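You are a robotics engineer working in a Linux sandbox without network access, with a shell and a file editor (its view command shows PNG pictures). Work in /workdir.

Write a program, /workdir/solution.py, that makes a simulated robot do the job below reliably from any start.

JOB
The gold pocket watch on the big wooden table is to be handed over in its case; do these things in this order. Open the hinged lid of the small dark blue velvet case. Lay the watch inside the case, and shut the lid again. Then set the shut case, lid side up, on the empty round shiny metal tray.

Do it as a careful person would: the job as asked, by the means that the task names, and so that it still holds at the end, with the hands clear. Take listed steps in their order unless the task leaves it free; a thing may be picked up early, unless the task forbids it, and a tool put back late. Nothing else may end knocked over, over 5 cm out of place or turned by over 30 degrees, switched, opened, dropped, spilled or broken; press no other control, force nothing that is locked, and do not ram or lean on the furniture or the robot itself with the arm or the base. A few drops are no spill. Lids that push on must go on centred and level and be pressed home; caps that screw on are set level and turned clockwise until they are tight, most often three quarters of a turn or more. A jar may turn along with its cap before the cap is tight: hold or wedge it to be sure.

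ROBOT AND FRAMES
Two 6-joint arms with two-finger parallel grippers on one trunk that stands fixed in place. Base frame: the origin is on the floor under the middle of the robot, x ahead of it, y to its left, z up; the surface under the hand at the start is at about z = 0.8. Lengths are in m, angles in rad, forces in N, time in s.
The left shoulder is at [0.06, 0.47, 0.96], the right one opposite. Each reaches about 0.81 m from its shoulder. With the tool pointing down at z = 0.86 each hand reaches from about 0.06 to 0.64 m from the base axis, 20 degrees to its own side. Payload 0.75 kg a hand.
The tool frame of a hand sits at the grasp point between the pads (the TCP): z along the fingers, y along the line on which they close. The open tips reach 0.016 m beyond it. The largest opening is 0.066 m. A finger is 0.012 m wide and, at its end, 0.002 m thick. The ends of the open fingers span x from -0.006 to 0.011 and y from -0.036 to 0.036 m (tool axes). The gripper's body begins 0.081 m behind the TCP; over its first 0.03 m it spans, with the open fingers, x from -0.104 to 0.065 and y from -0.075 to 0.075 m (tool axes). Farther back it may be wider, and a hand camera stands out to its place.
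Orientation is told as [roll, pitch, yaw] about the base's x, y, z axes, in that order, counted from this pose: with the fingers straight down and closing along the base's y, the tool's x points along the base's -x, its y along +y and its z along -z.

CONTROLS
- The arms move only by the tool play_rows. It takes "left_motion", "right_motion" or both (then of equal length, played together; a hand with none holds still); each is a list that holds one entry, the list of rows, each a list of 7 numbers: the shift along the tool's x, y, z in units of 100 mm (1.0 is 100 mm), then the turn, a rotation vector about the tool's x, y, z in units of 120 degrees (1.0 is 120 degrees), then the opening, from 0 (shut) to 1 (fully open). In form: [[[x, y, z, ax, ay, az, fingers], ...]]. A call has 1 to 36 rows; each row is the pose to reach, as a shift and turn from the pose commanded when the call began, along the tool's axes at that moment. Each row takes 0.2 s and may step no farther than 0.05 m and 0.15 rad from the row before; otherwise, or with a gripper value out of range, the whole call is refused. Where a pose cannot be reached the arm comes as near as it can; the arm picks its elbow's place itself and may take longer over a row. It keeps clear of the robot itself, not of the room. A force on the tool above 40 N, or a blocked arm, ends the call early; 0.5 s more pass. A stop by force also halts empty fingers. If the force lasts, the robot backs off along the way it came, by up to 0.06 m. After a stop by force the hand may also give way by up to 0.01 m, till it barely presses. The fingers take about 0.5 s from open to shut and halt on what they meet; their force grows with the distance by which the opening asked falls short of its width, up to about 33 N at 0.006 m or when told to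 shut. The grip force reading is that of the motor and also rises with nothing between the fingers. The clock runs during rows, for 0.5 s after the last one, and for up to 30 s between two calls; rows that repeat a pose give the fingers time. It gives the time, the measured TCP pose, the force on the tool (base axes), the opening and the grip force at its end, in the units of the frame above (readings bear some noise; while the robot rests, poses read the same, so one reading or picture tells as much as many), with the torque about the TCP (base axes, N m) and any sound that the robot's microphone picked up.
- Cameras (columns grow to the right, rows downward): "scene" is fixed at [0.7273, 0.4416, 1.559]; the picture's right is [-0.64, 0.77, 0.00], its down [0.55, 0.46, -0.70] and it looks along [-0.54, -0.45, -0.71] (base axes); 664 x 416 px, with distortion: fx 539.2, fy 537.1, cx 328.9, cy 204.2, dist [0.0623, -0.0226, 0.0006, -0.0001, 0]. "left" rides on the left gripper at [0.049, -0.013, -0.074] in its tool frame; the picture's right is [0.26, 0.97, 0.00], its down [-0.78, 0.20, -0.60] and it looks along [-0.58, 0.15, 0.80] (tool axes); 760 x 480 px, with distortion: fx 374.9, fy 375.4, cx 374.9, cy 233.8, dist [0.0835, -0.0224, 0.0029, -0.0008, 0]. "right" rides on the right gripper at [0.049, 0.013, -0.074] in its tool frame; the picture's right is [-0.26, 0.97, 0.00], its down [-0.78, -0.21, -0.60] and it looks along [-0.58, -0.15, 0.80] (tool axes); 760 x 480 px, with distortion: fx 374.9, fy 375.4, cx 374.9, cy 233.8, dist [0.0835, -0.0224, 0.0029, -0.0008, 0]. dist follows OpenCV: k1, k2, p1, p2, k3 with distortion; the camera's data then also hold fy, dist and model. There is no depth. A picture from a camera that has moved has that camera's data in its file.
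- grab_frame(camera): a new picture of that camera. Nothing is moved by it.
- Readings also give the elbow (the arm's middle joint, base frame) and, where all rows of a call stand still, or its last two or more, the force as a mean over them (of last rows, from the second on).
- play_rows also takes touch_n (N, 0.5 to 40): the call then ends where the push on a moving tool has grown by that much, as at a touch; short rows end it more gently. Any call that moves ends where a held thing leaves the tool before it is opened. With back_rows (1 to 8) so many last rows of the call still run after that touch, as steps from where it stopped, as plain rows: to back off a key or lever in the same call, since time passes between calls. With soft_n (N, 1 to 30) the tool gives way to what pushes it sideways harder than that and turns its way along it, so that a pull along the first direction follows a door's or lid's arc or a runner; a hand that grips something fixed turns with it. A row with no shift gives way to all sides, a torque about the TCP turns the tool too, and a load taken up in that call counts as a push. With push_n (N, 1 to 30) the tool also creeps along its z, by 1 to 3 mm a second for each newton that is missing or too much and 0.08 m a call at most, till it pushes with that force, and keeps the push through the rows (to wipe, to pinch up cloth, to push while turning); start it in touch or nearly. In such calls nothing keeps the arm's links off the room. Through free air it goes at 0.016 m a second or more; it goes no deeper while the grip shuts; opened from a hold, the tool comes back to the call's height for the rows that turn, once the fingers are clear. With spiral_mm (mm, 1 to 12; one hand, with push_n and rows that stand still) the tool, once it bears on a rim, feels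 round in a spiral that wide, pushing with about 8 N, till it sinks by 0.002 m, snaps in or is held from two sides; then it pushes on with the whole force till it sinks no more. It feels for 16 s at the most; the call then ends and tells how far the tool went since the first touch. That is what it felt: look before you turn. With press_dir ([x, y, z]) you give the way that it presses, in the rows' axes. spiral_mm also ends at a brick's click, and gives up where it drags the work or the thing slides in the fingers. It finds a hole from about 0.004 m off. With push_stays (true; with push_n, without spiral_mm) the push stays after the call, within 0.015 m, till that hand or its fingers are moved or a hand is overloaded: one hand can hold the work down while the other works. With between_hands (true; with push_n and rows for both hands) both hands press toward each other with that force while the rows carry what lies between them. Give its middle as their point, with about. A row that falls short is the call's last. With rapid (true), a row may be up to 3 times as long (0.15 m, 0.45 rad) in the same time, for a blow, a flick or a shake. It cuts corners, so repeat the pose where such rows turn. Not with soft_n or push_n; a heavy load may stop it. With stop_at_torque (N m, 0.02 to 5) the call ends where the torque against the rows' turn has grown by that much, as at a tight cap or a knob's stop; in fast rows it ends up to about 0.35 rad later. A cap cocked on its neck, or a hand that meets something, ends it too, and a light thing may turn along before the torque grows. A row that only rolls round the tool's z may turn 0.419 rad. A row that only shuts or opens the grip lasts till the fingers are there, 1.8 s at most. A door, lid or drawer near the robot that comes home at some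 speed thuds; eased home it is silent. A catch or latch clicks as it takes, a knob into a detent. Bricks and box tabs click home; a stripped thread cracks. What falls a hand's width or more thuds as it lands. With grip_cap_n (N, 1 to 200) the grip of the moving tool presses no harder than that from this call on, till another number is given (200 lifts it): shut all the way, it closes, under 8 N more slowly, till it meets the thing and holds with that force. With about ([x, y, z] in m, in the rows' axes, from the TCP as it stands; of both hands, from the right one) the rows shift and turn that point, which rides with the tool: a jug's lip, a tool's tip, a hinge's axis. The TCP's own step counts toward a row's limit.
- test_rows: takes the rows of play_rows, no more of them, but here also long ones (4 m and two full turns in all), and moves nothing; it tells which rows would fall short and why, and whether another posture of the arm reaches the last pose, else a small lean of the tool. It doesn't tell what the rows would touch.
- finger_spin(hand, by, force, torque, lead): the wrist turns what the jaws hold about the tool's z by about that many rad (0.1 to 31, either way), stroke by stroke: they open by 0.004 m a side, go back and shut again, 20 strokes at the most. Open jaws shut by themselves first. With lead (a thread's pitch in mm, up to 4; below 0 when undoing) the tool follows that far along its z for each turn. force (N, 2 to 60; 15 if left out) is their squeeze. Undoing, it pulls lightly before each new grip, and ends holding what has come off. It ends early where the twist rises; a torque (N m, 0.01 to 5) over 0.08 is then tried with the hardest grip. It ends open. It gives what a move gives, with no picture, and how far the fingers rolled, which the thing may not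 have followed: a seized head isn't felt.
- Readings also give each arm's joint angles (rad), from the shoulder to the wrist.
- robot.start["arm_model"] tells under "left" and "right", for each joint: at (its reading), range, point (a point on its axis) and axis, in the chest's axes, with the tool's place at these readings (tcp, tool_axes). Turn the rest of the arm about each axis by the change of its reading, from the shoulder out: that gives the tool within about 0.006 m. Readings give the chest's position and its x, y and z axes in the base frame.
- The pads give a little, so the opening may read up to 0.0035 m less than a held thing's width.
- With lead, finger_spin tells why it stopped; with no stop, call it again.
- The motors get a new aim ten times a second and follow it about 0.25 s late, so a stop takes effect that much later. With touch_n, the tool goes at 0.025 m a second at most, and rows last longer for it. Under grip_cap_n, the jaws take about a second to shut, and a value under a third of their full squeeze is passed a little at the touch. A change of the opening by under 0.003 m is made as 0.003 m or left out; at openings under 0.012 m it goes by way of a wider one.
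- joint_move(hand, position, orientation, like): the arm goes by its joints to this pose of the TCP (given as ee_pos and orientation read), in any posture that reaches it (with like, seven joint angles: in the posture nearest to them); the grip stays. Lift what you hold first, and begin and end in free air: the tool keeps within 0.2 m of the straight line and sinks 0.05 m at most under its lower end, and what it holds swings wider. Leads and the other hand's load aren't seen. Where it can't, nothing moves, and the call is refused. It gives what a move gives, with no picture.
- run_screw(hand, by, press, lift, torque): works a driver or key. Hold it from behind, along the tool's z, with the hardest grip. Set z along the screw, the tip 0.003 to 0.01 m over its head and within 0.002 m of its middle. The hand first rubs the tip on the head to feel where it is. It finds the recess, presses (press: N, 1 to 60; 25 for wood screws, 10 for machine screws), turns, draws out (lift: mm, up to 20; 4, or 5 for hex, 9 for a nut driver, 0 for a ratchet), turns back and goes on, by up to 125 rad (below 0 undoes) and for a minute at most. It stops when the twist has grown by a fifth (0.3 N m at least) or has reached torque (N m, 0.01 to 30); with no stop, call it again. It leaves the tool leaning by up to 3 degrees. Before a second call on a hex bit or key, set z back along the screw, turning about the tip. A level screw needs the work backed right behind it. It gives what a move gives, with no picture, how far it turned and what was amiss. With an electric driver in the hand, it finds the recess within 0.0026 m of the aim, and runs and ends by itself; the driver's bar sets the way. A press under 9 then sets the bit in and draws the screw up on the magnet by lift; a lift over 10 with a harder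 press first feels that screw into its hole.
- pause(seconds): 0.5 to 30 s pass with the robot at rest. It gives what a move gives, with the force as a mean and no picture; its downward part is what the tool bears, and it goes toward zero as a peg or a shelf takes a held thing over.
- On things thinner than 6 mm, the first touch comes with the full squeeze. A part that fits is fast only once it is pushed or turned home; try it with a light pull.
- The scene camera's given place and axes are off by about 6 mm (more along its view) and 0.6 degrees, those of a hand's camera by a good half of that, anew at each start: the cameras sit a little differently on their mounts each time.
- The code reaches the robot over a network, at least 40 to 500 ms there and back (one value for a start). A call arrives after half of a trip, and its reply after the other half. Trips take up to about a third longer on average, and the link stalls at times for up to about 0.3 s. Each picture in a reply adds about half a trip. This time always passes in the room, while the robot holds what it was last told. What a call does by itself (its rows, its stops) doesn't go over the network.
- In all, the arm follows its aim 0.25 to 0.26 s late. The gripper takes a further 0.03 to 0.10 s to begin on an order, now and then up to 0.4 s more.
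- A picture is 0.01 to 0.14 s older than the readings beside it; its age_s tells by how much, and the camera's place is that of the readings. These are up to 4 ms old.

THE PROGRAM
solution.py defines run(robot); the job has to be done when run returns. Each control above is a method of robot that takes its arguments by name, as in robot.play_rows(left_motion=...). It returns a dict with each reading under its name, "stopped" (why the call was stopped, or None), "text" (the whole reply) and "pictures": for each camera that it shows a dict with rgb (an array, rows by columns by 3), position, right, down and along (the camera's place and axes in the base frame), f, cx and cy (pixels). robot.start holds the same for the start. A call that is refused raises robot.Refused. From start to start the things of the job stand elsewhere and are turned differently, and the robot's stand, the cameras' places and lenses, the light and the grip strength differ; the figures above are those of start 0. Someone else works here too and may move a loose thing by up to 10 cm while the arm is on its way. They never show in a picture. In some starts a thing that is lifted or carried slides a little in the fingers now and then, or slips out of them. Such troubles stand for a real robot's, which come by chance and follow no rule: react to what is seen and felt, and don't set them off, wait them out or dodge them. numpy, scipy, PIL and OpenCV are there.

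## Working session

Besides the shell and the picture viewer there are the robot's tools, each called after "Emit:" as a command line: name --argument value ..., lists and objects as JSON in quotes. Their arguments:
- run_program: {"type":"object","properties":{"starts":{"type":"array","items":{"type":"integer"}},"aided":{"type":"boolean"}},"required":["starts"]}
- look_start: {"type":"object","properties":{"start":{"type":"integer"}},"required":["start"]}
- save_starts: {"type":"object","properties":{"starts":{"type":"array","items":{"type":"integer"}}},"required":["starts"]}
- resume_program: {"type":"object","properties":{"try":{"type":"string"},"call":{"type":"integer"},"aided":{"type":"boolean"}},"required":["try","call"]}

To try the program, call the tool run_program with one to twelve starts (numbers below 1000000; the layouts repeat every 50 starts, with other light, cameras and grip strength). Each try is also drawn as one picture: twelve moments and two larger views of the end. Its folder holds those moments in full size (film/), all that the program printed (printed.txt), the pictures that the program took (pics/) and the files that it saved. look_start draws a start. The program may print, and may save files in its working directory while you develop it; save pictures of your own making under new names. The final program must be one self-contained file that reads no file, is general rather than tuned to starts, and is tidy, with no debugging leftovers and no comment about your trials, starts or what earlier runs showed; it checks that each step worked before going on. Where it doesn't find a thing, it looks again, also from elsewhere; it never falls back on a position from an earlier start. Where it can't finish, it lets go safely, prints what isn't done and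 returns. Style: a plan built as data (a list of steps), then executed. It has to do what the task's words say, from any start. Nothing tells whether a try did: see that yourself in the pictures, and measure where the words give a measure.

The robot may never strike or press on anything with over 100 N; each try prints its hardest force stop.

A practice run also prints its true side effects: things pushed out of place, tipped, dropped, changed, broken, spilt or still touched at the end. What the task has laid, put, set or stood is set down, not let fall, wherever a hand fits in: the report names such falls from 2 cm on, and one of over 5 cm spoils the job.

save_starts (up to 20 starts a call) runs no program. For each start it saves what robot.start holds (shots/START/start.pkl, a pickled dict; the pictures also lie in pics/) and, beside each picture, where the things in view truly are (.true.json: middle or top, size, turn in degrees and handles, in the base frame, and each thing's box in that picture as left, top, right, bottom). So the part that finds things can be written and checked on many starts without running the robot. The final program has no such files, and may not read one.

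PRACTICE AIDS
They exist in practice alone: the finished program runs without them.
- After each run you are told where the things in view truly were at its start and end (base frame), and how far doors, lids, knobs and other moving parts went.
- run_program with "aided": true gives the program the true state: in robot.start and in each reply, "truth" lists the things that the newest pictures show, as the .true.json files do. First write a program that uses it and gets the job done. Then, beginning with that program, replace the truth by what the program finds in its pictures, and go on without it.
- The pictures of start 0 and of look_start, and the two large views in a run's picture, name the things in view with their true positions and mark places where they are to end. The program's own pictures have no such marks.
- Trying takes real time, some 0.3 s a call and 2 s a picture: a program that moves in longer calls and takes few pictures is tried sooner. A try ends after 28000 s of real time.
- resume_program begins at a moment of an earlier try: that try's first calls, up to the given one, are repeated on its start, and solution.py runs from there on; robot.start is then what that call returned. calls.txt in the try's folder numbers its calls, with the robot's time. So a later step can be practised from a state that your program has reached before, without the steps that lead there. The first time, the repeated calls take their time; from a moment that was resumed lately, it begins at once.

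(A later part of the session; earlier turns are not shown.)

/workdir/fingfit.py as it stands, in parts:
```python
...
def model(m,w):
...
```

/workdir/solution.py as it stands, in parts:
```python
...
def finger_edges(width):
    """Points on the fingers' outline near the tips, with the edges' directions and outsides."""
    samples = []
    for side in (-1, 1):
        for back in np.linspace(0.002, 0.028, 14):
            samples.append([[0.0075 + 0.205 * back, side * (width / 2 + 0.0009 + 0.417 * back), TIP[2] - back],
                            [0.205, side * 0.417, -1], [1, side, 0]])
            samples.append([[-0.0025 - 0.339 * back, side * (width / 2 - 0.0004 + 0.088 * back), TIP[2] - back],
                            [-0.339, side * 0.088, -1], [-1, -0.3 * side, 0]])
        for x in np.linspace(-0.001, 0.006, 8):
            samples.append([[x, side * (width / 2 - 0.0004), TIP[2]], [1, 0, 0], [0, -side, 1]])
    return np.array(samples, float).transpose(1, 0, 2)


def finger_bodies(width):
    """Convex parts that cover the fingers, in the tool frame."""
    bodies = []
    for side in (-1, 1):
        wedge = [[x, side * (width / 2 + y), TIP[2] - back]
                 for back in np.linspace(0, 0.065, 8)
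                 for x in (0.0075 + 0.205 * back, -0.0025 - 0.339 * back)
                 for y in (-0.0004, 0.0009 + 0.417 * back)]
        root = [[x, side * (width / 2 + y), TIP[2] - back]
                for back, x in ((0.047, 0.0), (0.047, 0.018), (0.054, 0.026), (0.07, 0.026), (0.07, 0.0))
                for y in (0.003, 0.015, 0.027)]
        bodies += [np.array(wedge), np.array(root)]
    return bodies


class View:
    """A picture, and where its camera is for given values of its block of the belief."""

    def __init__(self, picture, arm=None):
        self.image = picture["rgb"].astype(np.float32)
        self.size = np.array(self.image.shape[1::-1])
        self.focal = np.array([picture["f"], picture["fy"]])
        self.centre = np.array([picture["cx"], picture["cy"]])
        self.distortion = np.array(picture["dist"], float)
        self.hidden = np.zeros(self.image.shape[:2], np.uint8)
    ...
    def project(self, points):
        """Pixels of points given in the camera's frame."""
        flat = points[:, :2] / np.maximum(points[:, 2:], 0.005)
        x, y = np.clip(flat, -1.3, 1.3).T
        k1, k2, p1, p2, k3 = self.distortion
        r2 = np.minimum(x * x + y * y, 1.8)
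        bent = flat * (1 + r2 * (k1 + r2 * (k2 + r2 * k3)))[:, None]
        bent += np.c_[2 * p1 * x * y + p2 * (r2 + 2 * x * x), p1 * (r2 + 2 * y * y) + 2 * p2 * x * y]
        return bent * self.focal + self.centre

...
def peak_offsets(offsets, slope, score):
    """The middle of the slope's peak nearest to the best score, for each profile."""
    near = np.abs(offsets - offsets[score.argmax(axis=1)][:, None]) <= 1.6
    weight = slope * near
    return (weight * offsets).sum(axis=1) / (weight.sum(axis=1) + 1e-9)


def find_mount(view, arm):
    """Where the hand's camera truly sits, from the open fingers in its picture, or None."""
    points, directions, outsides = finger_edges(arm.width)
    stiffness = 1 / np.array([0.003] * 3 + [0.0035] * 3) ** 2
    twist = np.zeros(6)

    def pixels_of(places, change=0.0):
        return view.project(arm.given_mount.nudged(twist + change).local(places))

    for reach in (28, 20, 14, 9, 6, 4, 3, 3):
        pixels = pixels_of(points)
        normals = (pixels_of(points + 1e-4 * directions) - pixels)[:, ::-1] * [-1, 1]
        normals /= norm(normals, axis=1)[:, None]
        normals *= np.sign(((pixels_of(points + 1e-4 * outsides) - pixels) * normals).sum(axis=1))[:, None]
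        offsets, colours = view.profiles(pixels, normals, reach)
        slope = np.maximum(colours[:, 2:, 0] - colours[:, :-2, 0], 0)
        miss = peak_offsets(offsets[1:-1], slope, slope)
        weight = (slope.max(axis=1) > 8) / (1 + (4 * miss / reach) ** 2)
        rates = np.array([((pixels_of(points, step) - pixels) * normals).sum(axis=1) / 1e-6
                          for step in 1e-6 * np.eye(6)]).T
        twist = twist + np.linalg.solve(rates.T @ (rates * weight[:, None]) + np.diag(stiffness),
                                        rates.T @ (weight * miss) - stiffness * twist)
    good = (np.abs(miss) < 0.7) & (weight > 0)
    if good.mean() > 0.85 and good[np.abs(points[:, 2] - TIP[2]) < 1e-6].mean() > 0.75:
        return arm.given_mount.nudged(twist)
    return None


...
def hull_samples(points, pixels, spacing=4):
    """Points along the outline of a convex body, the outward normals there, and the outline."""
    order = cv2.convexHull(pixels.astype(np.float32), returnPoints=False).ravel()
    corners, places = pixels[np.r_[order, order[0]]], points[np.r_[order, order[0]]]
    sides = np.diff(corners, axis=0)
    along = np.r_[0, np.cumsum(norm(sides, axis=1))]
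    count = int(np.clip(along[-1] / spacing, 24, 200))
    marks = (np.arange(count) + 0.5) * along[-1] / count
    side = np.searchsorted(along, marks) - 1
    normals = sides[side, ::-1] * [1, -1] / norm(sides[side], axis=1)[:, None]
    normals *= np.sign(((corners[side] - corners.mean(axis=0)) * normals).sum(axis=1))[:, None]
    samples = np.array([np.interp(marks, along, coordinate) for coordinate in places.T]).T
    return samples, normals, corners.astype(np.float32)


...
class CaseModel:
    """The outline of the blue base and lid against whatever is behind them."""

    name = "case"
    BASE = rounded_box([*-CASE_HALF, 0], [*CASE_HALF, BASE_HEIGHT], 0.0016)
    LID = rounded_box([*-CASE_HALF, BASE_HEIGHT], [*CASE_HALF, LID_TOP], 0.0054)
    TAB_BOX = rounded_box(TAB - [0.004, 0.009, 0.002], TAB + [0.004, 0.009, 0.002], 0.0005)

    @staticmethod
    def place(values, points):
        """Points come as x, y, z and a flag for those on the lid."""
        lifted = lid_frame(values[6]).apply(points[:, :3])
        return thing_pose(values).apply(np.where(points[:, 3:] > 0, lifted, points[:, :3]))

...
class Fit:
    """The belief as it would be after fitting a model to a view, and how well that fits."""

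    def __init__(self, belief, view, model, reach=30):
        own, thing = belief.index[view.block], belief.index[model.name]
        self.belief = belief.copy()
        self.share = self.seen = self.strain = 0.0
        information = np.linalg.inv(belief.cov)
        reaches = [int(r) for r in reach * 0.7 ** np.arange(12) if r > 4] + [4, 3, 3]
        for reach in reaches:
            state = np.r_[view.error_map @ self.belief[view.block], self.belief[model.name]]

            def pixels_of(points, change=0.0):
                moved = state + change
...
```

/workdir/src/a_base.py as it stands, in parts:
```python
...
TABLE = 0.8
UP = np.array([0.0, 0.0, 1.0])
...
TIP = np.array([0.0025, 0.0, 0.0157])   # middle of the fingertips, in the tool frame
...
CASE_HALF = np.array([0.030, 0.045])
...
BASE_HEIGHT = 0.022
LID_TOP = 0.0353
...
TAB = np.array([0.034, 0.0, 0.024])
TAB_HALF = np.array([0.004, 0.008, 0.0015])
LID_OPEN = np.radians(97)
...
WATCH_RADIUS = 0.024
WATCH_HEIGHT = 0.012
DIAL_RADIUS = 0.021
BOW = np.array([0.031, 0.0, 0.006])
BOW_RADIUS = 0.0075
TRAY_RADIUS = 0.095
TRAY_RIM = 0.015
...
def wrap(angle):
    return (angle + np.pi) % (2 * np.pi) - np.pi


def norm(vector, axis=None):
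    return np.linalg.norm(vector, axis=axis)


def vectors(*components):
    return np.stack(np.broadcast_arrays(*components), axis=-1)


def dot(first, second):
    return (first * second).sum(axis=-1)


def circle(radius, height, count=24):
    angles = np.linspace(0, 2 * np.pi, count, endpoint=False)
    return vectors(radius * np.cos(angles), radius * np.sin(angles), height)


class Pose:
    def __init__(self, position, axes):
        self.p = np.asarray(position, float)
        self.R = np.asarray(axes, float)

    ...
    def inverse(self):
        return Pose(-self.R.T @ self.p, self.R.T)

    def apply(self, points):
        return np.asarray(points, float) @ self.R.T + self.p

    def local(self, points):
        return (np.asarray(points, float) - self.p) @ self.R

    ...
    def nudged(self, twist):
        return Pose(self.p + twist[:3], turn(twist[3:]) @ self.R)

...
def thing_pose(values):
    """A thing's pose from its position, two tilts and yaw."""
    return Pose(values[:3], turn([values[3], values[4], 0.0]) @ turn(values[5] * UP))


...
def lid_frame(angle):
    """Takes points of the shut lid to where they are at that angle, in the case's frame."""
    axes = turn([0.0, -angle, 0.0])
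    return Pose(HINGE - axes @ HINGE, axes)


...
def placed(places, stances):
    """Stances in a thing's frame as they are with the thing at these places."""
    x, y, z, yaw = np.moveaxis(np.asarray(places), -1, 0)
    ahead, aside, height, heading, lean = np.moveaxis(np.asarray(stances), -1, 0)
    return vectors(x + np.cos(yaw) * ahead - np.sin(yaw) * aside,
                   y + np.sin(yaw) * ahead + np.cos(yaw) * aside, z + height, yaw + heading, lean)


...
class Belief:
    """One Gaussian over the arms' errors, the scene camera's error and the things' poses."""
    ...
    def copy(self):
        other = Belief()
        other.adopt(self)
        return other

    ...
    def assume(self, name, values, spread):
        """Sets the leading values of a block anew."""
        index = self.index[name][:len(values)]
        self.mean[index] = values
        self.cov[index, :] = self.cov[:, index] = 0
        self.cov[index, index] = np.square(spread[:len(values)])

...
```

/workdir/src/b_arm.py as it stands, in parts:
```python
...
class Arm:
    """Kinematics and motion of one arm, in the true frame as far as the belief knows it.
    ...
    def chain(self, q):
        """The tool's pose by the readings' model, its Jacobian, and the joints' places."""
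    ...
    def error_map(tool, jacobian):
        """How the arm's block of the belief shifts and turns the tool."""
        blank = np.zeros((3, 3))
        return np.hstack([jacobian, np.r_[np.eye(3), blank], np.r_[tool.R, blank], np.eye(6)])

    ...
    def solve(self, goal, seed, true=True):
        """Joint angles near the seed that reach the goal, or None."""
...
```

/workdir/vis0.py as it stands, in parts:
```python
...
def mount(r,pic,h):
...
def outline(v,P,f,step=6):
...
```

```bash
cd /workdir && cat > src/c_see.py <<'E'
# ---------------------------------------------------------------- pictures

def camera_pose(picture):
    axes = np.c_[picture["right"], picture["down"], picture["along"]]
    return Pose(picture["position"], Rotation.from_matrix(axes).as_matrix())


def sphere_points(count):
    height = 1 - (2 * np.arange(count) + 1) / count
    angle = 2.39996 * np.arange(count)
    ring = np.sqrt(1 - height ** 2)
    return np.r_[vectors(ring * np.cos(angle), ring * np.sin(angle), height), np.eye(3), -np.eye(3)]


def rounded_box(low, high, radius, count=300):
    ball = sphere_points(count)
    return np.where(ball > 0, np.array(high) - radius, np.array(low) + radius) + radius * ball


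def finger_edges(width):
    """Points on the fingers' outline near the tips, with the edges' directions and outsides."""
    samples = []
    for side in (-1, 1):
        for back in np.linspace(0.002, 0.028, 14):
            samples.append([[0.0075 + 0.205 * back, side * (width / 2 + 0.0009 + 0.417 * back), TIP[2] - back],
                            [0.205, side * 0.417, -1], [1, side, 0]])
            samples.append([[-0.0025 - 0.339 * back, side * (width / 2 - 0.0004 + 0.088 * back), TIP[2] - back],
                            [-0.339, side * 0.088, -1], [-1, -0.3 * side, 0]])
        for x in np.linspace(-0.001, 0.006, 8):
            samples.append([[x, side * (width / 2 - 0.0004), TIP[2]], [1, 0, 0], [0, -side, 1]])
    return np.array(samples, float).transpose(1, 0, 2)


def finger_wedge(width, side, count=8):
    return np.array([[x, side * (width / 2 + y), TIP[2] - back]
                     for back in np.linspace(0, 0.065, count)
                     for x in (0.0075 + 0.205 * back, -0.0025 - 0.339 * back)
                     for y in (-0.0004, 0.0009 + 0.417 * back)])


def finger_bodies(width):
    """Convex parts that cover the fingers, in the tool frame."""
    roots = [np.array([[x, side * (width / 2 + y), TIP[2] - back]
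                       for back, x in ((0.047, 0.0), (0.047, 0.018), (0.054, 0.026), (0.07, 0.026), (0.07, 0.0))
                       for y in (0.003, 0.015, 0.027)]) for side in (-1, 1)]
    return [finger_wedge(width, -1), finger_wedge(width, 1)] + roots


def arm_bodies(arm):
    """Convex parts that cover an arm, in the base frame."""
    tool, ball = arm.pose, sphere_points(20)
    shoulder, elbow, wrist = arm.chain(arm.q)[2][[1, 2, 4]]
    palm = rounded_box([-0.11, -0.08, -0.19], [0.075, 0.08, -0.065], 0.02, 20)
    return ([tool.apply(body) for body in finger_bodies(arm.width) + [palm]]
            + [np.r_[shoulder + 0.08 * ball, elbow + 0.07 * ball], np.r_[elbow + 0.06 * ball, wrist + 0.06 * ball]])


class View:
    """A picture, and where its camera is for given values of its block of the belief."""

    def __init__(self, picture, arm=None):
        self.image = picture["rgb"].astype(np.float32)
        self.size = np.array(self.image.shape[1::-1])
        self.focal = np.array([picture["f"], picture["fy"]])
        self.centre = np.array([picture["cx"], picture["cy"]])
        self.distortion = np.array(picture["dist"], float)
        self.hidden = np.zeros(self.image.shape[:2], np.uint8)
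        if arm is None:
            self.block, self.error_map = "scene", np.eye(6)
            self.carrier, self.mount = camera_pose(picture), Pose(np.zeros(3), np.eye(3))
            return
        self.block = arm.side
        self.carrier = camera_pose(picture) @ arm.given_mount.inverse()
        self.error_map = arm.error_map(self.carrier, arm.chain(arm.q)[1])
        if arm.mount is None and arm.width > 0.05:
            arm.mount = find_mount(self, arm)
        self.mount = arm.mount or arm.given_mount
        for body in finger_bodies(arm.width):
            self.hide(self.project(self.mount.local(body)))

    def hide(self, pixels, margin=4):
        hull = cv2.convexHull(np.clip(pixels, -3000, 3000).astype(np.int32))
        cv2.fillConvexPoly(self.hidden, hull, 1)
        cv2.polylines(self.hidden, [hull], True, 1, 2 * margin + 1)

    def camera(self, belief):
        return self.carrier.nudged(self.error_map @ belief[self.block]) @ self.mount

    def project(self, points):
        """Pixels of points given in the camera's frame."""
        flat = points[..., :2] / np.maximum(points[..., 2:], 0.005)
        x, y = np.moveaxis(np.clip(flat, -1.3, 1.3), -1, 0)
        k1, k2, p1, p2, k3 = self.distortion
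        r2 = np.minimum(x * x + y * y, 1.8)
        bent = flat * (1 + r2 * (k1 + r2 * (k2 + r2 * k3)))[..., None]
        bent += vectors(2 * p1 * x * y + p2 * (r2 + 2 * x * x), p1 * (r2 + 2 * y * y) + 2 * p2 * x * y)
        return bent * self.focal + self.centre

    def pixels(self, belief, points):
        """Pixels of points given in the base frame."""
        return self.project(self.camera(belief).local(points))

    def on_plane(self, belief, pixel, height):
        """The point at that height which shows at a pixel."""
        camera = self.camera(belief)
        ray = np.r_[(pixel - self.centre) / self.focal, 1.0]
        for _ in range(4):
            ray[:2] += (pixel - self.project(ray)) / self.focal
        ray = camera.R @ ray
        return camera.p + ray * (height - camera.p[2]) / min(ray[2], -1e-3)

    def shows(self, pixels):
        inside = np.all((pixels > 3) & (pixels < self.size - 4), axis=-1)
        nearest = np.clip(np.round(pixels), 0, self.size - 1).astype(int)
        return inside & (self.hidden[nearest[..., 1], nearest[..., 0]] == 0)

    def colours(self, pixels):
        grid = np.array(pixels, np.float32, ndmin=3)
        found = cv2.remap(self.image, grid, None, cv2.INTER_LINEAR, borderMode=cv2.BORDER_REPLICATE)
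        return found if pixels.ndim == 3 else found[0]

    def from_above(self, belief, height, cell):
        """A grid over the table at that height: its points, their colours and which of them show."""
        points = table_grid(cell) + height * UP
        pixels = self.pixels(belief, points)
        return points, self.colours(pixels), self.shows(pixels)

    def profiles(self, pixels, normals, reach):
        """Colours across edges, every half of a normal's length, smoothed along the edges."""
        offsets = np.arange(-reach, reach + 0.1, 0.5)
        across = pixels[:, None] + offsets[None, :, None] * normals[:, None]
        along = (normals[:, ::-1] * [-1, 1])[:, None]
        return offsets, np.mean([self.colours(across + k * along) for k in (-1.5, -0.5, 0.5, 1.5)], axis=0)


GRID_CORNER = np.array([0.05, -0.65])


def table_grid(cell):
    return vectors(np.arange(GRID_CORNER[0], 0.8, cell)[:, None], np.arange(GRID_CORNER[1], 0.65, cell), TABLE)


def blueness(colours):
    red, blue = colours[..., 0], colours[..., 2]
    return (blue - red) / (blue + red + 12)


def woodiness(colours):
    """About one on the red-brown wood, whether lit or shaded, and about nought on grey."""
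    return np.log((colours[..., 0] + 3) / (colours[..., 1] + 3)) / 0.5


def peak_offsets(offsets, slope, score):
    """The middle of the slope's peak nearest to the best score, for each profile."""
    near = np.abs(offsets - offsets[score.argmax(axis=1)][:, None]) <= 1.6
    weight = slope * near
    return (weight * offsets).sum(axis=1) / (weight.sum(axis=1) + 1e-9)


def find_mount(view, arm):
    """Where the hand's camera truly sits, from the open fingers in its picture, or None."""
    points, directions, outsides = finger_edges(arm.width)
    stiffness = 1 / np.array([0.003] * 3 + [0.0035] * 3) ** 2
    twist = np.zeros(6)

    def pixels_of(places, change=0.0):
        return view.project(arm.given_mount.nudged(twist + change).local(places))

    for reach in (28, 20, 14, 9, 6, 4, 3, 3):
        pixels = pixels_of(points)
        normals = (pixels_of(points + 1e-4 * directions) - pixels)[:, ::-1] * [-1, 1]
        normals /= norm(normals, axis=1)[:, None]
        normals *= np.sign(dot(pixels_of(points + 1e-4 * outsides) - pixels, normals))[:, None]
        offsets, colours = view.profiles(pixels, normals, reach)
        slope = np.maximum(colours[:, 2:, 0] - colours[:, :-2, 0], 0)
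        miss = peak_offsets(offsets[1:-1], slope, slope)
        weight = (slope.max(axis=1) > 8) / (1 + (4 * miss / reach) ** 2)
        rates = np.array([dot(pixels_of(points, step) - pixels, normals) / 1e-6 for step in 1e-6 * np.eye(6)]).T
        twist = twist + np.linalg.solve(rates.T @ (rates * weight[:, None]) + np.diag(stiffness),
                                        rates.T @ (weight * miss) - stiffness * twist)
    good = (np.abs(miss) < 0.7) & (weight > 0)
    if good.mean() > 0.85 and good[np.abs(points[:, 2] - TIP[2]) < 1e-6].mean() > 0.75:
        return arm.given_mount.nudged(twist)
    return None


# ---------------------------------------------------------------- how the things look

def hull_samples(points, pixels, spacing=4):
    """Points along the outline of a convex body, the outward normals there, and the outline."""
    order = cv2.convexHull(pixels.astype(np.float32), returnPoints=False).ravel()
    corners, places = pixels[np.r_[order, order[0]]], points[np.r_[order, order[0]]]
    sides = np.diff(corners, axis=0)
    along = np.r_[0, np.cumsum(norm(sides, axis=1))]
    count = int(np.clip(along[-1] / spacing, 24, 200))
    marks = (np.arange(count) + 0.5) * along[-1] / count
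    side = np.searchsorted(along, marks) - 1
    normals = sides[side, ::-1] * [1, -1] / norm(sides[side], axis=1)[:, None]
    normals *= np.sign(dot(corners[side] - corners.mean(axis=0), normals))[:, None]
    samples = np.array([np.interp(marks, along, coordinate) for coordinate in places.T]).T
    return samples, normals, corners.astype(np.float32)


def depth_inside(outline, pixels):
    return np.array([cv2.pointPolygonTest(outline, (float(u), float(v)), True) for u, v in pixels])


def best_discs(points, feature, shown, inner, ring, count):
    """The points round which a feature is high within one radius and low between two others."""
    cell = points[1, 0, 0] - points[0, 0, 0]
    span = cell * np.arange(-int(ring[1] / cell), int(ring[1] / cell) + 1)
    distance = np.hypot(span[:, None], span)
    score = 0.0
    for sign, area in ((1, distance < inner), (-1, (distance > ring[0]) & (distance < ring[1]))):
        total, cover = [cv2.filter2D(layer.astype(np.float32), -1, area / area.sum(), borderType=cv2.BORDER_CONSTANT)
                        for layer in (feature * shown, shown)]
        score = score + np.where(cover > 0.4, sign * total / np.maximum(cover, 0.4), -9.0)
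    found = []
    for _ in range(count):
        best = np.unravel_index(score.argmax(), score.shape)
        if score[best] > 0.2:
            found.append(points[best])
        score[norm(points - points[best], axis=-1) < ring[1]] = -9.0
    return found


class CaseModel:
    """The outline of the blue base and lid against whatever is behind them."""

    name = "case"
    coarseness = 0.0
    BASE = rounded_box([*-CASE_HALF, 0], [*CASE_HALF, BASE_HEIGHT], 0.0016)
    LID = rounded_box([*-CASE_HALF, BASE_HEIGHT], [*CASE_HALF, LID_TOP], 0.0054)
    TAB_BOX = rounded_box(TAB - TAB_HALF, TAB + TAB_HALF, 0.0005, 8)
    PARTS = [np.c_[part, np.full(len(part), on_lid)] for part, on_lid in ((BASE, 0), (LID, 1), (TAB_BOX, 1))]

    @staticmethod
    def place(values, points):
        """Points come as x, y, z and a flag for those on the lid."""
        lifted = lid_frame(values[6]).apply(points[:, :3])
        return thing_pose(values).apply(np.where(points[:, 3:] > 0, lifted, points[:, :3]))

    def bodies(self, values):
        return [self.place(values, part) for part in self.PARTS]

    def samples(self, values, project):
        base, lid, tab = [hull_samples(part, project(self.place(values, part))) for part in self.PARTS]
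        points, normals = [], []
        for own, other in ((base, lid), (lid, base)):
            pixels = project(self.place(values, own[0]))
            free = (depth_inside(other[2], pixels) < 0) & (depth_inside(tab[2], pixels) < -3)
            points.append(own[0][free])
            normals.append(own[1][free])
        return np.concatenate(points), np.concatenate(normals)

    @staticmethod
    def edges(inner, outer, before, after):
        """The slope and the plausibility of an edge, from the colours far and near to either side."""
        blue = blueness(inner)
        plausible = ((blue > 0.02) & (blueness(outer) < np.minimum(blue - 0.1, 0.04))
                     & (outer[..., 0] > inner[..., 0] + 5))
        return after[..., 0] - before[..., 0], plausible

    def silhouette(self, view, belief, values):
        mask = np.zeros_like(view.hidden)
        for body in self.bodies(values)[:2]:
            pixels = np.clip(view.pixels(belief, body[::4]), -3000, 3000)
            cv2.fillConvexPoly(mask, cv2.convexHull(np.round(pixels).astype(np.int32)), 1)
        return mask & (1 - view.hidden)

    def guesses(self, view, belief):
        """The poses whose silhouettes best cover the largest dark blue patches."""
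        smooth = cv2.GaussianBlur(view.image, (0, 0), 1.0)
        blue = (blueness(smooth) > 0.06) & (smooth[..., 2] - smooth[..., 1] > smooth[..., 1] - smooth[..., 0])
        blue = cv2.morphologyEx(blue.astype(np.uint8), cv2.MORPH_CLOSE, np.ones((7, 7))) & (1 - view.hidden)
        count, labels, sizes, middles = cv2.connectedComponentsWithStats(blue)
        level = TABLE + LID_TOP / 2
        patches = [(label, view.on_plane(belief, middles[label], level))
                   for label in 1 + np.argsort(-sizes[1:, 4]) if sizes[label, 4] > 150]
        patches = [(label, middle) for label, middle in patches if 0.15 < middle[0] < 0.75 and abs(middle[1]) < 0.6]
        lids = [belief.lid] + [lid for lid in (0.0, LID_OPEN) if abs(lid - belief.lid) > 0.2]
        rated = []
        for label, middle in patches[:3]:
            patch = (labels == label).astype(np.uint8)
            for lid in lids:
                for yaw in np.radians(np.arange(0, 180 if abs(lid) < 0.1 else 360, 15)):
                    values = np.array([*middle[:2], TABLE, 0.0, 0.0, yaw, lid])
                    moments = cv2.moments(self.silhouette(view, belief, values))
                    pixel = np.array([moments["m10"], moments["m01"]]) / max(moments["m00"], 1)
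                    values[:2] += np.clip(middle - view.on_plane(belief, pixel, level), -0.08, 0.08)[:2]
                    mask = self.silhouette(view, belief, values)
                    overlap = np.count_nonzero(mask & patch) / np.count_nonzero(mask | patch)
                    rated.append((overlap, values[:6] if lid == belief.lid else values))
        return [values for overlap, values in sorted(rated, key=lambda pair: -pair[0])[:3] if overlap > 0.45]

    def facing(self, view, belief):
        """The yaw, where the picture tells which side the tab is on; else None."""
        values = belief["case"]
        if values[6] > 0.3:
            return values[5]
        case = thing_pose(values)
        side = np.sign(case.local(view.camera(belief).p)[0])
        spots = TAB + [[ahead, aside, 0.0] for ahead in (-0.001, 0.001, 0.003) for aside in (-0.005, 0.0, 0.005)]
        pixels = view.pixels(belief, case.apply(spots * [side, 1, 1]))
        corners = view.pixels(belief, np.concatenate(self.bodies(values)[:2]))
        telling = view.shows(pixels) & (depth_inside(cv2.convexHull(corners.astype(np.float32)), pixels) > 2)
        golden = (blueness(view.colours(pixels)) < -0.03)[telling]
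        if len(golden) < 3 or 0.1 < golden.mean() < 0.4:
            return None
        return values[5] + (0.0 if (side > 0) == (golden.mean() >= 0.4) else np.pi)


class RoundModel:
    """A thing that is known by one circle."""

    CIRCLE = BODY = None

    @staticmethod
    def place(values, points):
        return thing_pose(values).apply(points)

    def bodies(self, values):
        return [self.place(values, self.BODY)]

    def samples(self, values, project):
        return hull_samples(self.CIRCLE, project(self.place(values, self.CIRCLE)))[:2]

    def facing(self, view, belief):
        return None


class WatchModel(RoundModel):
    """The rim of the white dial."""

    name = "watch"
    coarseness = 0.0
    CIRCLE = circle(DIAL_RADIUS, WATCH_HEIGHT, 96)
    BODY = np.r_[circle(DIAL_RADIUS, 0.0), circle(WATCH_RADIUS, WATCH_HEIGHT / 2), circle(DIAL_RADIUS, WATCH_HEIGHT)]
    RING = BOW + circle(BOW_RADIUS, 0.0, 12)

    def bodies(self, values):
        return [self.place(values, self.BODY), self.place(values, self.RING)]

    @staticmethod
    def edges(inner, outer, before, after):
        plausible = (inner[..., 2] > np.maximum(0.62 * inner[..., 0], 85)) & (outer[..., 2] < 0.8 * inner[..., 2])
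        return before[..., 2] - after[..., 2], plausible

    @staticmethod
    def guesses(view, belief):
        points, colours, shown = view.from_above(belief, WATCH_HEIGHT, 0.0015)
        discs = best_discs(points, colours.min(axis=-1) / 255, shown, 0.017, (0.023, 0.028), 3)
        return [np.array([x, y, TABLE, 0.0, 0.0, belief["watch"][5]]) for x, y, _ in discs]

    def facing(self, view, belief):
        """The yaw, from the bow and from the long hand that points at it; None where unclear."""
        values = belief["watch"]
        angles = np.radians(np.arange(0, 360, 2))

        def around(points):
            """The colours at these points with the watch turned to each angle, and which of them show."""
            turned = placed(vectors(0.0, 0.0, 0.0, angles[:, None]), np.c_[points, np.zeros((len(points), 2))])
            pixels = view.pixels(belief, self.place(values, turned[..., :3]))
            return np.log(view.colours(pixels) + 10), view.shows(pixels)

        def standing_out(evidence):
            evidence = cv2.GaussianBlur(np.tile(evidence, 3)[None], (0, 0), 0.8)[0, len(angles):-len(angles)]
            evidence = evidence - np.median(evidence)
            return evidence / (1.5 * np.median(np.abs(evidence)) + 0.1 * np.abs(evidence).max() + 1e-3)

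        hand, shown = around(vectors(np.linspace(0.005, 0.0135, 12), 0.0, WATCH_HEIGHT))
        shade = hand.sum(axis=-1)
        dark = ((np.roll(shade, 9, axis=0) + np.roll(shade, -9, axis=0)) / 2 - shade)
        dark *= shown & np.roll(shown, 9, axis=0) & np.roll(shown, -9, axis=0)
        hands = dark[:, 6:].mean(axis=1) + 0.5 * (dark[:, :6].mean(axis=1) + np.roll(dark[:, :6].mean(axis=1), 57))
        outer_half = circle(1.0, 0.0, 16)[np.r_[0:6, 11:16]]
        (hole, _), (ring, shown), (beyond, _) = [around(BOW + radius * outer_half) for radius in (0.003, 0.0064, 0.0098)]
        ridge = np.maximum(np.minimum(ring - hole, ring - beyond), np.minimum(hole - ring, beyond - ring))
        score = standing_out(hands) + 0.6 * standing_out((ridge.max(axis=-1) * shown).mean(axis=1))
        best = score.argmax()
        rival = score[np.abs(wrap(angles - angles[best])) > 0.4].max()
        return values[5] + angles[best] if score[best] > max(4.5, 1.5 * rival) else None


class TrayModel(RoundModel):
    """The grey rim against the wood."""

    name = "tray"
    coarseness = 0.0035
    CIRCLE = circle(TRAY_RADIUS - 0.001, TRAY_RIM - 0.002, 96)
    BODY = np.r_[circle(TRAY_RADIUS, 0.0), circle(TRAY_RADIUS, TRAY_RIM)]

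    @staticmethod
    def edges(inner, outer, before, after):
        grey = (np.abs(woodiness(inner)) < 0.55) & (blueness(inner) < 0.1)
        return 20 * (woodiness(after) - woodiness(before)), grey & (woodiness(outer) > woodiness(inner) + 0.25)

    @staticmethod
    def guesses(view, belief):
        points, colours, shown = view.from_above(belief, TRAY_RIM, 0.004)
        grey = (np.abs(woodiness(colours)) < 0.55) & (colours.max(axis=-1) > 25) & (blueness(colours) < 0.1)
        empty = (np.abs(woodiness(colours)) > 0.7) | (colours.min(axis=-1) > 200)
        discs = best_discs(points, grey - 0.5 * empty, shown, 0.085, (0.102, 0.125), 2)
        return [np.array([x, y, TABLE, 0.0, 0.0, 0.0]) for x, y, _ in discs]


MODELS = {model.name: model for model in (CaseModel(), WatchModel(), TrayModel())}


class Fit:
    """The belief as it would be after fitting a model to a view, and how well that fits.

    seen is the share of the outline that should show, share how much of that was found, and
    strain how far the belief had to give, in standard deviations.
    """

    def __init__(self, belief, view, model, leeway):
        own, thing = belief.index[view.block], belief.index[model.name]
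        self.belief = belief.copy()
        self.share = self.seen = self.strain = 0.0
        information = np.linalg.inv(belief.cov)
        scale = view.focal[0] / norm(belief[model.name][:3] - view.camera(belief).p)
        grain = max(1.0, model.coarseness * scale)
        reaches = [int(r) for r in min(leeway * scale / grain, 70) * 0.7 ** np.arange(12) if r > 4] + [4, 3, 3]
        for reach in reaches:
            state = np.r_[view.error_map @ self.belief[view.block], self.belief[model.name]]

            def pixels_of(points, change=0.0):
                moved = state + change
                camera = view.carrier.nudged(moved[:6]) @ view.mount
                return view.project(camera.local(model.place(moved[6:], points)))

            points, normals = model.samples(state[6:], lambda places: view.pixels(self.belief, places))
            pixels = pixels_of(points)
            shown = view.shows(pixels)
            if shown.sum() < 10:
                return
            points, normals, pixels = points[shown], normals[shown], pixels[shown]
            offsets, colours = view.profiles(pixels, grain * normals, reach + 3)
            slope, plausible = model.edges(colours[:, :-12], colours[:, 12:], colours[:, 5:-7], colours[:, 7:-5])
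            score = slope * plausible
            miss = peak_offsets(offsets[6:-6], np.maximum(slope, 0), score)
            found = (score.max(axis=1) > 1.5) & view.shows(pixels + grain * miss[:, None] * normals)
            rates = np.array([dot(pixels_of(points, step) - pixels, normals) / (1e-6 * grain)
                              for step in 1e-6 * np.eye(len(state))]).T
            design = np.zeros((len(points), len(belief.mean)))
            design[:, own], design[:, thing] = rates[:, :6] @ view.error_map, rates[:, 6:]
            weight = found / (1 + (4 * miss / reach) ** 2) * 6 / reach ** 2 / (1 + 3000 * model.coarseness)
            self.belief.cov = np.linalg.inv(information + design.T @ (design * weight[:, None]))
            self.belief.mean = self.belief.mean + self.belief.cov @ (
                design.T @ (weight * miss) - information @ (self.belief.mean - belief.mean))
        self.belief.cov = (self.belief.cov + self.belief.cov.T) / 2
        change = self.belief.mean - belief.mean
        self.pixels, self.good = pixels, found & (np.abs(miss) < 1.2)
        self.share, self.seen = self.good.mean(), shown.mean()
        self.strain = np.sqrt(change @ information @ change)


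E
cat > t2.py <<'E'
import pickle,numpy as np,cv2,json,sys,time
exec(open('src/a_base.py').read()+open('src/b_arm.py').read()+open('src/c_see.py').read()+open('src/z_dev.py').read())
names={'case':('velvet jewel case',-90),'watch':('pocket watch',90),'tray':('tarnished salver',0)}
cam=sys.argv[1]
for s in range(40):
    class R: start=pickle.load(open(f'shots/{s}/start.pkl','rb'))
    T={t['name']:t for t in json.load(open(f'shots/{s}/pics/000_{cam}.true.json'))['things']}
    out=[]
    for n,(tn,off) in names.items():
        B=Belief();B.assume('case',np.zeros(7),[1,1,1,1,1,1,1e-3]);arms={h:Arm(R,h,B) for h in('left','right')}
        v=View(R.start['pictures'][cam],arms.get(cam))
        if cam=='scene':
            for a in arms.values():
                for b in arm_bodies(a): v.hide(v.pixels(B,b))
        t0=time.time();fits=[]
        for g in MODELS[n].guesses(v,B):
            b=B.copy();b.assume(n,g,[.02,.02,3e-4,2e-3,2e-3,.3,.15]);fits.append(Fit(b,v,MODELS[n],.012))
        t=T.get(tn)
        if not fits: out.append(f'{n} none {"(vis)" if t and "box" in t else ""}'.ljust(50));continue
        f=max(fits,key=lambda f:f.share);y=MODELS[n].facing(v,f.belief);x=f.belief[n]
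        e=(x[:2]-t['centre'][:2])*1000 if t else np.array([999,999])
        out.append((f'{n} '+'/'.join('%.2f'%k.share for k in fits)+' s%.1f e%3.0f'%(f.seen,norm(e))+('' if y is None or not t else ' y%.0f'%np.degrees(wrap(y-np.radians(t['yaw']+off))))+' %.1fs'%(time.time()-t0)).ljust(44))
    print(s,*out)
E
python3 t2.py scene
```

```text
0 case 0.89/0.94/0.94 s1.0 e 10 y1 0.1s        watch 0.92/0.25/0.25 s1.0 e 15 y-0 0.2s      tray 0.88/0.08 s0.9 e  8 0.0s               
1 case 0.97/0.77/0.97 s1.0 e  6 0.1s           watch 0.88/0.21/0.12 s1.0 e  5 y2 0.2s       tray 1.00/0.61 s1.0 e  7 0.0s               
2 case 0.45/0.45/0.94 s1.0 e  4 y1 0.1s        watch 0.88/0.09/0.38 s1.0 e  6 y-8 0.2s      tray 0.75/0.17 s1.0 e  6 0.0s               
3 case 0.89/0.89/0.52 s1.0 e 10 0.1s           watch 0.92/0.27/0.21 s1.0 e 31 y-3 0.2s      tray 0.60/0.03 s1.0 e 20 0.0s               
4 case 0.45/0.92/0.92 s1.0 e 19 y0 0.1s        watch 0.88/0.25/0.12 s1.0 e 22 y0 0.2s       tray 0.88/0.13 s1.0 e 20 0.0s               
5 case 0.37/0.41/0.93 s1.0 e  9 y1 0.1s        watch 0.92/0.73/0.00 s1.0 e 11 y1 0.2s       tray 1.00/0.10 s1.0 e  4 0.0s               
6 case 0.40/0.56/0.86 s1.0 e  4 y0 0.1s        watch 0.88/0.21/0.17 s1.0 e  7 y-0 0.2s      tray 0.99/0.10 s1.0 e  2 0.0s               
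7 case 0.62/1.00/0.57 s0.6 e  6 y-1 0.1s       watch 0.92/0.45/0.12 s1.0 e  3 y0 0.2s       tray 1.00/0.07 s1.0 e 10 0.0s               
8 case 0.85/0.85/0.59 s1.0 e 12 0.1s           watch 0.83/0.12/0.33 s1.0 e 13 y-1 0.2s      tray 0.99/0.68 s1.0 e 11 0.0s               
9 case 0.78/0.78/0.82 s1.0 e  8 y-1 0.1s       watch 0.92/0.53/0.38 s1.0 e 17 y-2 0.2s      tray 0.42/0.17 s0.7 e597 0.0s               
10 case 0.81/0.81/0.48 s1.0 e  7 y0 0.1s        watch 0.83/0.29/0.17 s1.0 e 11 y2 0.2s       tray 0.88/0.07 s1.0 e  8 0.0s               
11 case 0.25/0.13 s1.0 e  2 y-10 0.1s           watch 0.92/0.00/0.36 s1.0 e 13 y-0 0.2s      tray 0.90/0.16 s1.0 e 10 0.0s               
12 case 0.55/0.97/0.56 s1.0 e 11 y0 0.1s        watch 0.92/0.60/0.33 s1.0 e 11 y-2 0.2s      tray 0.87/0.03 s0.9 e  8 0.0s               
13 case 0.69/0.65/0.82 s1.0 e 20 y-0 0.1s       watch 0.96/0.50/0.17 s1.0 e 17 y4 0.2s       tray 1.00/0.15 s1.0 e 13 0.0s               
14 case 0.38/0.85/0.87 s1.0 e  4 y1 0.1s        watch 1.00/0.21/0.33 s1.0 e  3 y1 0.2s       tray 1.00/0.00 s1.0 e  7 0.0s               
15 case 0.91/1.00/0.59 s1.0 e  3 y-1 0.1s       watch 0.92/0.17/0.50 s1.0 e 13 y0 0.2s       tray 1.00/0.14 s1.0 e  1 0.0s               
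16 case 0.91/0.98/0.91 s1.0 e  3 0.1s           watch 0.92/0.25/0.21 s1.0 e  2 y3 0.2s       tray 0.90/0.08 s1.0 e  5 0.0s               
17 case 0.80/0.82/0.37 s1.0 e 10 y-0 0.1s       watch 0.92/0.17/0.21 s1.0 e 20 y-2 0.2s      tray 0.94/0.13 s1.0 e  9 0.0s               
18 case 0.87/0.89/0.89 s1.0 e 12 0.1s           watch 0.67/0.46/0.25 s1.0 e 24 y0 0.2s       tray 0.86/0.24 s1.0 e 14 0.0s               
19 case 1.00/0.77/0.50 s1.0 e 17 y1 0.1s        watch 0.71/0.17/0.17 s1.0 e 17 y-0 0.2s      tray 0.82/0.11 s1.0 e 16 0.0s               
20 case 0.84/0.47/0.89 s1.0 e 11 0.1s           watch 0.83/0.17/0.12 s1.0 e  5 y4 0.2s       tray 0.96/0.11 s0.8 e  2 0.0s               
21 case 0.70/0.89/0.89 s1.0 e  3 y-0 0.1s       watch 0.83/0.21/0.17 s1.0 e 10 y-2 0.2s      tray 0.12/0.87 s1.0 e 16 0.0s               
22 case 0.93/0.71/0.87 s0.6 e  2 y2 0.1s        watch 0.96/0.12/0.58 s1.0 e  9 y-1 0.2s      tray 0.95/0.88 s0.9 e  1 0.0s               
23 case 0.94/0.40/0.94 s1.0 e 12 y-0 0.1s       watch 0.96/0.29/0.17 s1.0 e 13 y-4 0.2s      tray 0.98/0.23 s1.0 e  2 0.0s               
24 case 0.78/0.84/0.22 s1.0 e 15 y-0 0.1s       watch 0.83/0.25/0.21 s1.0 e 16 y-3 0.2s      tray 0.82/0.20 s1.0 e 20 0.0s               
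25 case 0.92/0.92/0.95 s1.0 e 10 y1 0.1s        watch 0.83/0.60/0.36 s1.0 e  9 y-1 0.2s      tray 0.79/0.19 s1.0 e  8 0.0s               
26 case 0.95/0.95/0.51 s1.0 e 13 0.1s           watch 1.00/0.17/0.12 s1.0 e 18 y1 0.2s       tray 0.93/0.10 s1.0 e 10 0.0s               
27 case 0.88/0.90/0.88 s1.0 e 21 y-1 0.1s       watch 1.00/0.38/0.33 s1.0 e 19 y-2 0.2s      tray 0.88/0.06 s1.0 e 15 0.0s               
28 case 0.42/0.90/0.90 s1.0 e 11 y1 0.1s        watch 0.88/0.21/0.25 s1.0 e 14 y2 0.2s       tray 0.84/0.27 s1.0 e 11 0.0s               
29 case 0.98/0.98/0.21 s1.0 e  1 0.1s           watch 0.88/0.17/0.12 s1.0 e  2 y-2 0.2s      tray 0.74/0.29 s1.0 e  9 0.0s               
30 case 0.30/0.96/0.21 s1.0 e  7 y1 0.1s        watch 0.92/0.25/0.25 s1.0 e 19 y-2 0.2s      tray 0.63/0.08 s1.0 e  9 0.0s               
31 case 0.88/0.91/0.23 s1.0 e  3 0.1s           watch 0.88/0.38/0.21 s1.0 e 12 y-1 0.2s      tray 0.21/0.21 s0.4 e593 0.0s               
32 case none (vis)                                    watch 1.00/0.45/0.00 s1.0 e 24 y-2 0.2s      tray 0.09/0.21 s1.0 e368 0.0s               
33 case 0.39/0.48/1.00 s1.0 e 22 y-1 0.1s       watch 0.88/0.14/0.17 s1.0 e 21 y5 0.2s       tray 0.94/0.95 s0.4 e247 0.0s               
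34 case 0.98/0.98/0.98 s1.0 e  5 0.1s           watch 1.00/0.25/0.17 s1.0 e  8 y1 0.2s       tray 0.92/0.10 s1.0 e  5 0.0s               
35 case 0.94/0.94/0.85 s1.0 e  8 0.1s           watch 0.88/0.29/0.19 s1.0 e 14 y1 0.2s       tray 0.56/0.12 s1.0 e 12 0.0s               
36 case 0.90/0.90/0.32 s1.0 e  8 0.1s           watch 0.88/0.30/0.50 s1.0 e  4 y-1 0.2s      tray 0.98/0.17 s1.0 e  1 0.0s               
37 case 1.00/1.00/1.00 s1.0 e  7 y-0 0.1s       watch 0.83/0.12/0.17 s1.0 e  9 y2 0.1s       tray 1.00/0.24 s1.0 e 13 0.0s               
38 case 0.93/0.93/0.95 s1.0 e  9 y1 0.1s        watch 0.88/0.17/0.25 s1.0 e 11 y2 0.1s       tray 0.95/0.31 s1.0 e  7 0.0s               
39 case 0.95/0.38/1.00 s1.0 e  0 y-0 0.1s       watch 0.71/0.11/0.70 s1.0 e  3 0.1s          tray 1.00/0.09 s1.0 e  5 0.0s               
```

```bash
cd /workdir && python3 - <<'E'
import pickle,numpy as np,cv2,json,sys,time
exec(open('src/a_base.py').read()+open('src/b_arm.py').read()+open('src/c_see.py').read()+open('src/z_dev.py').read())
ims=[]
for s in (9,11,31,32,33,3):
    class R: start=pickle.load(open(f'shots/{s}/start.pkl','rb'))
    B=Belief();arms={h:Arm(R,h,B) for h in('left','right')};v=View(R.start['pictures']['scene'])
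    for a in arms.values():
        for b in arm_bodies(a): v.hide(v.pixels(B,b))
    im=cv2.cvtColor(v.image.astype('u1'),cv2.COLOR_RGB2BGR)
    cs,_=cv2.findContours(v.hidden,cv2.RETR_LIST,cv2.CHAIN_APPROX_SIMPLE);cv2.drawContours(im,cs,-1,(255,128,0),1)
    w=cv2.applyColorMap(np.clip(woodiness(cv2.GaussianBlur(v.image,(0,0),.8))*160+20,0,255).astype('u1'),cv2.COLORMAP_JET)
    ims.append(np.vstack([im,w]))
cv2.imwrite('v/b.png',np.vstack([np.hstack(ims[:3]),np.hstack(ims[3:])]))
E
```

```text
(no output)
```

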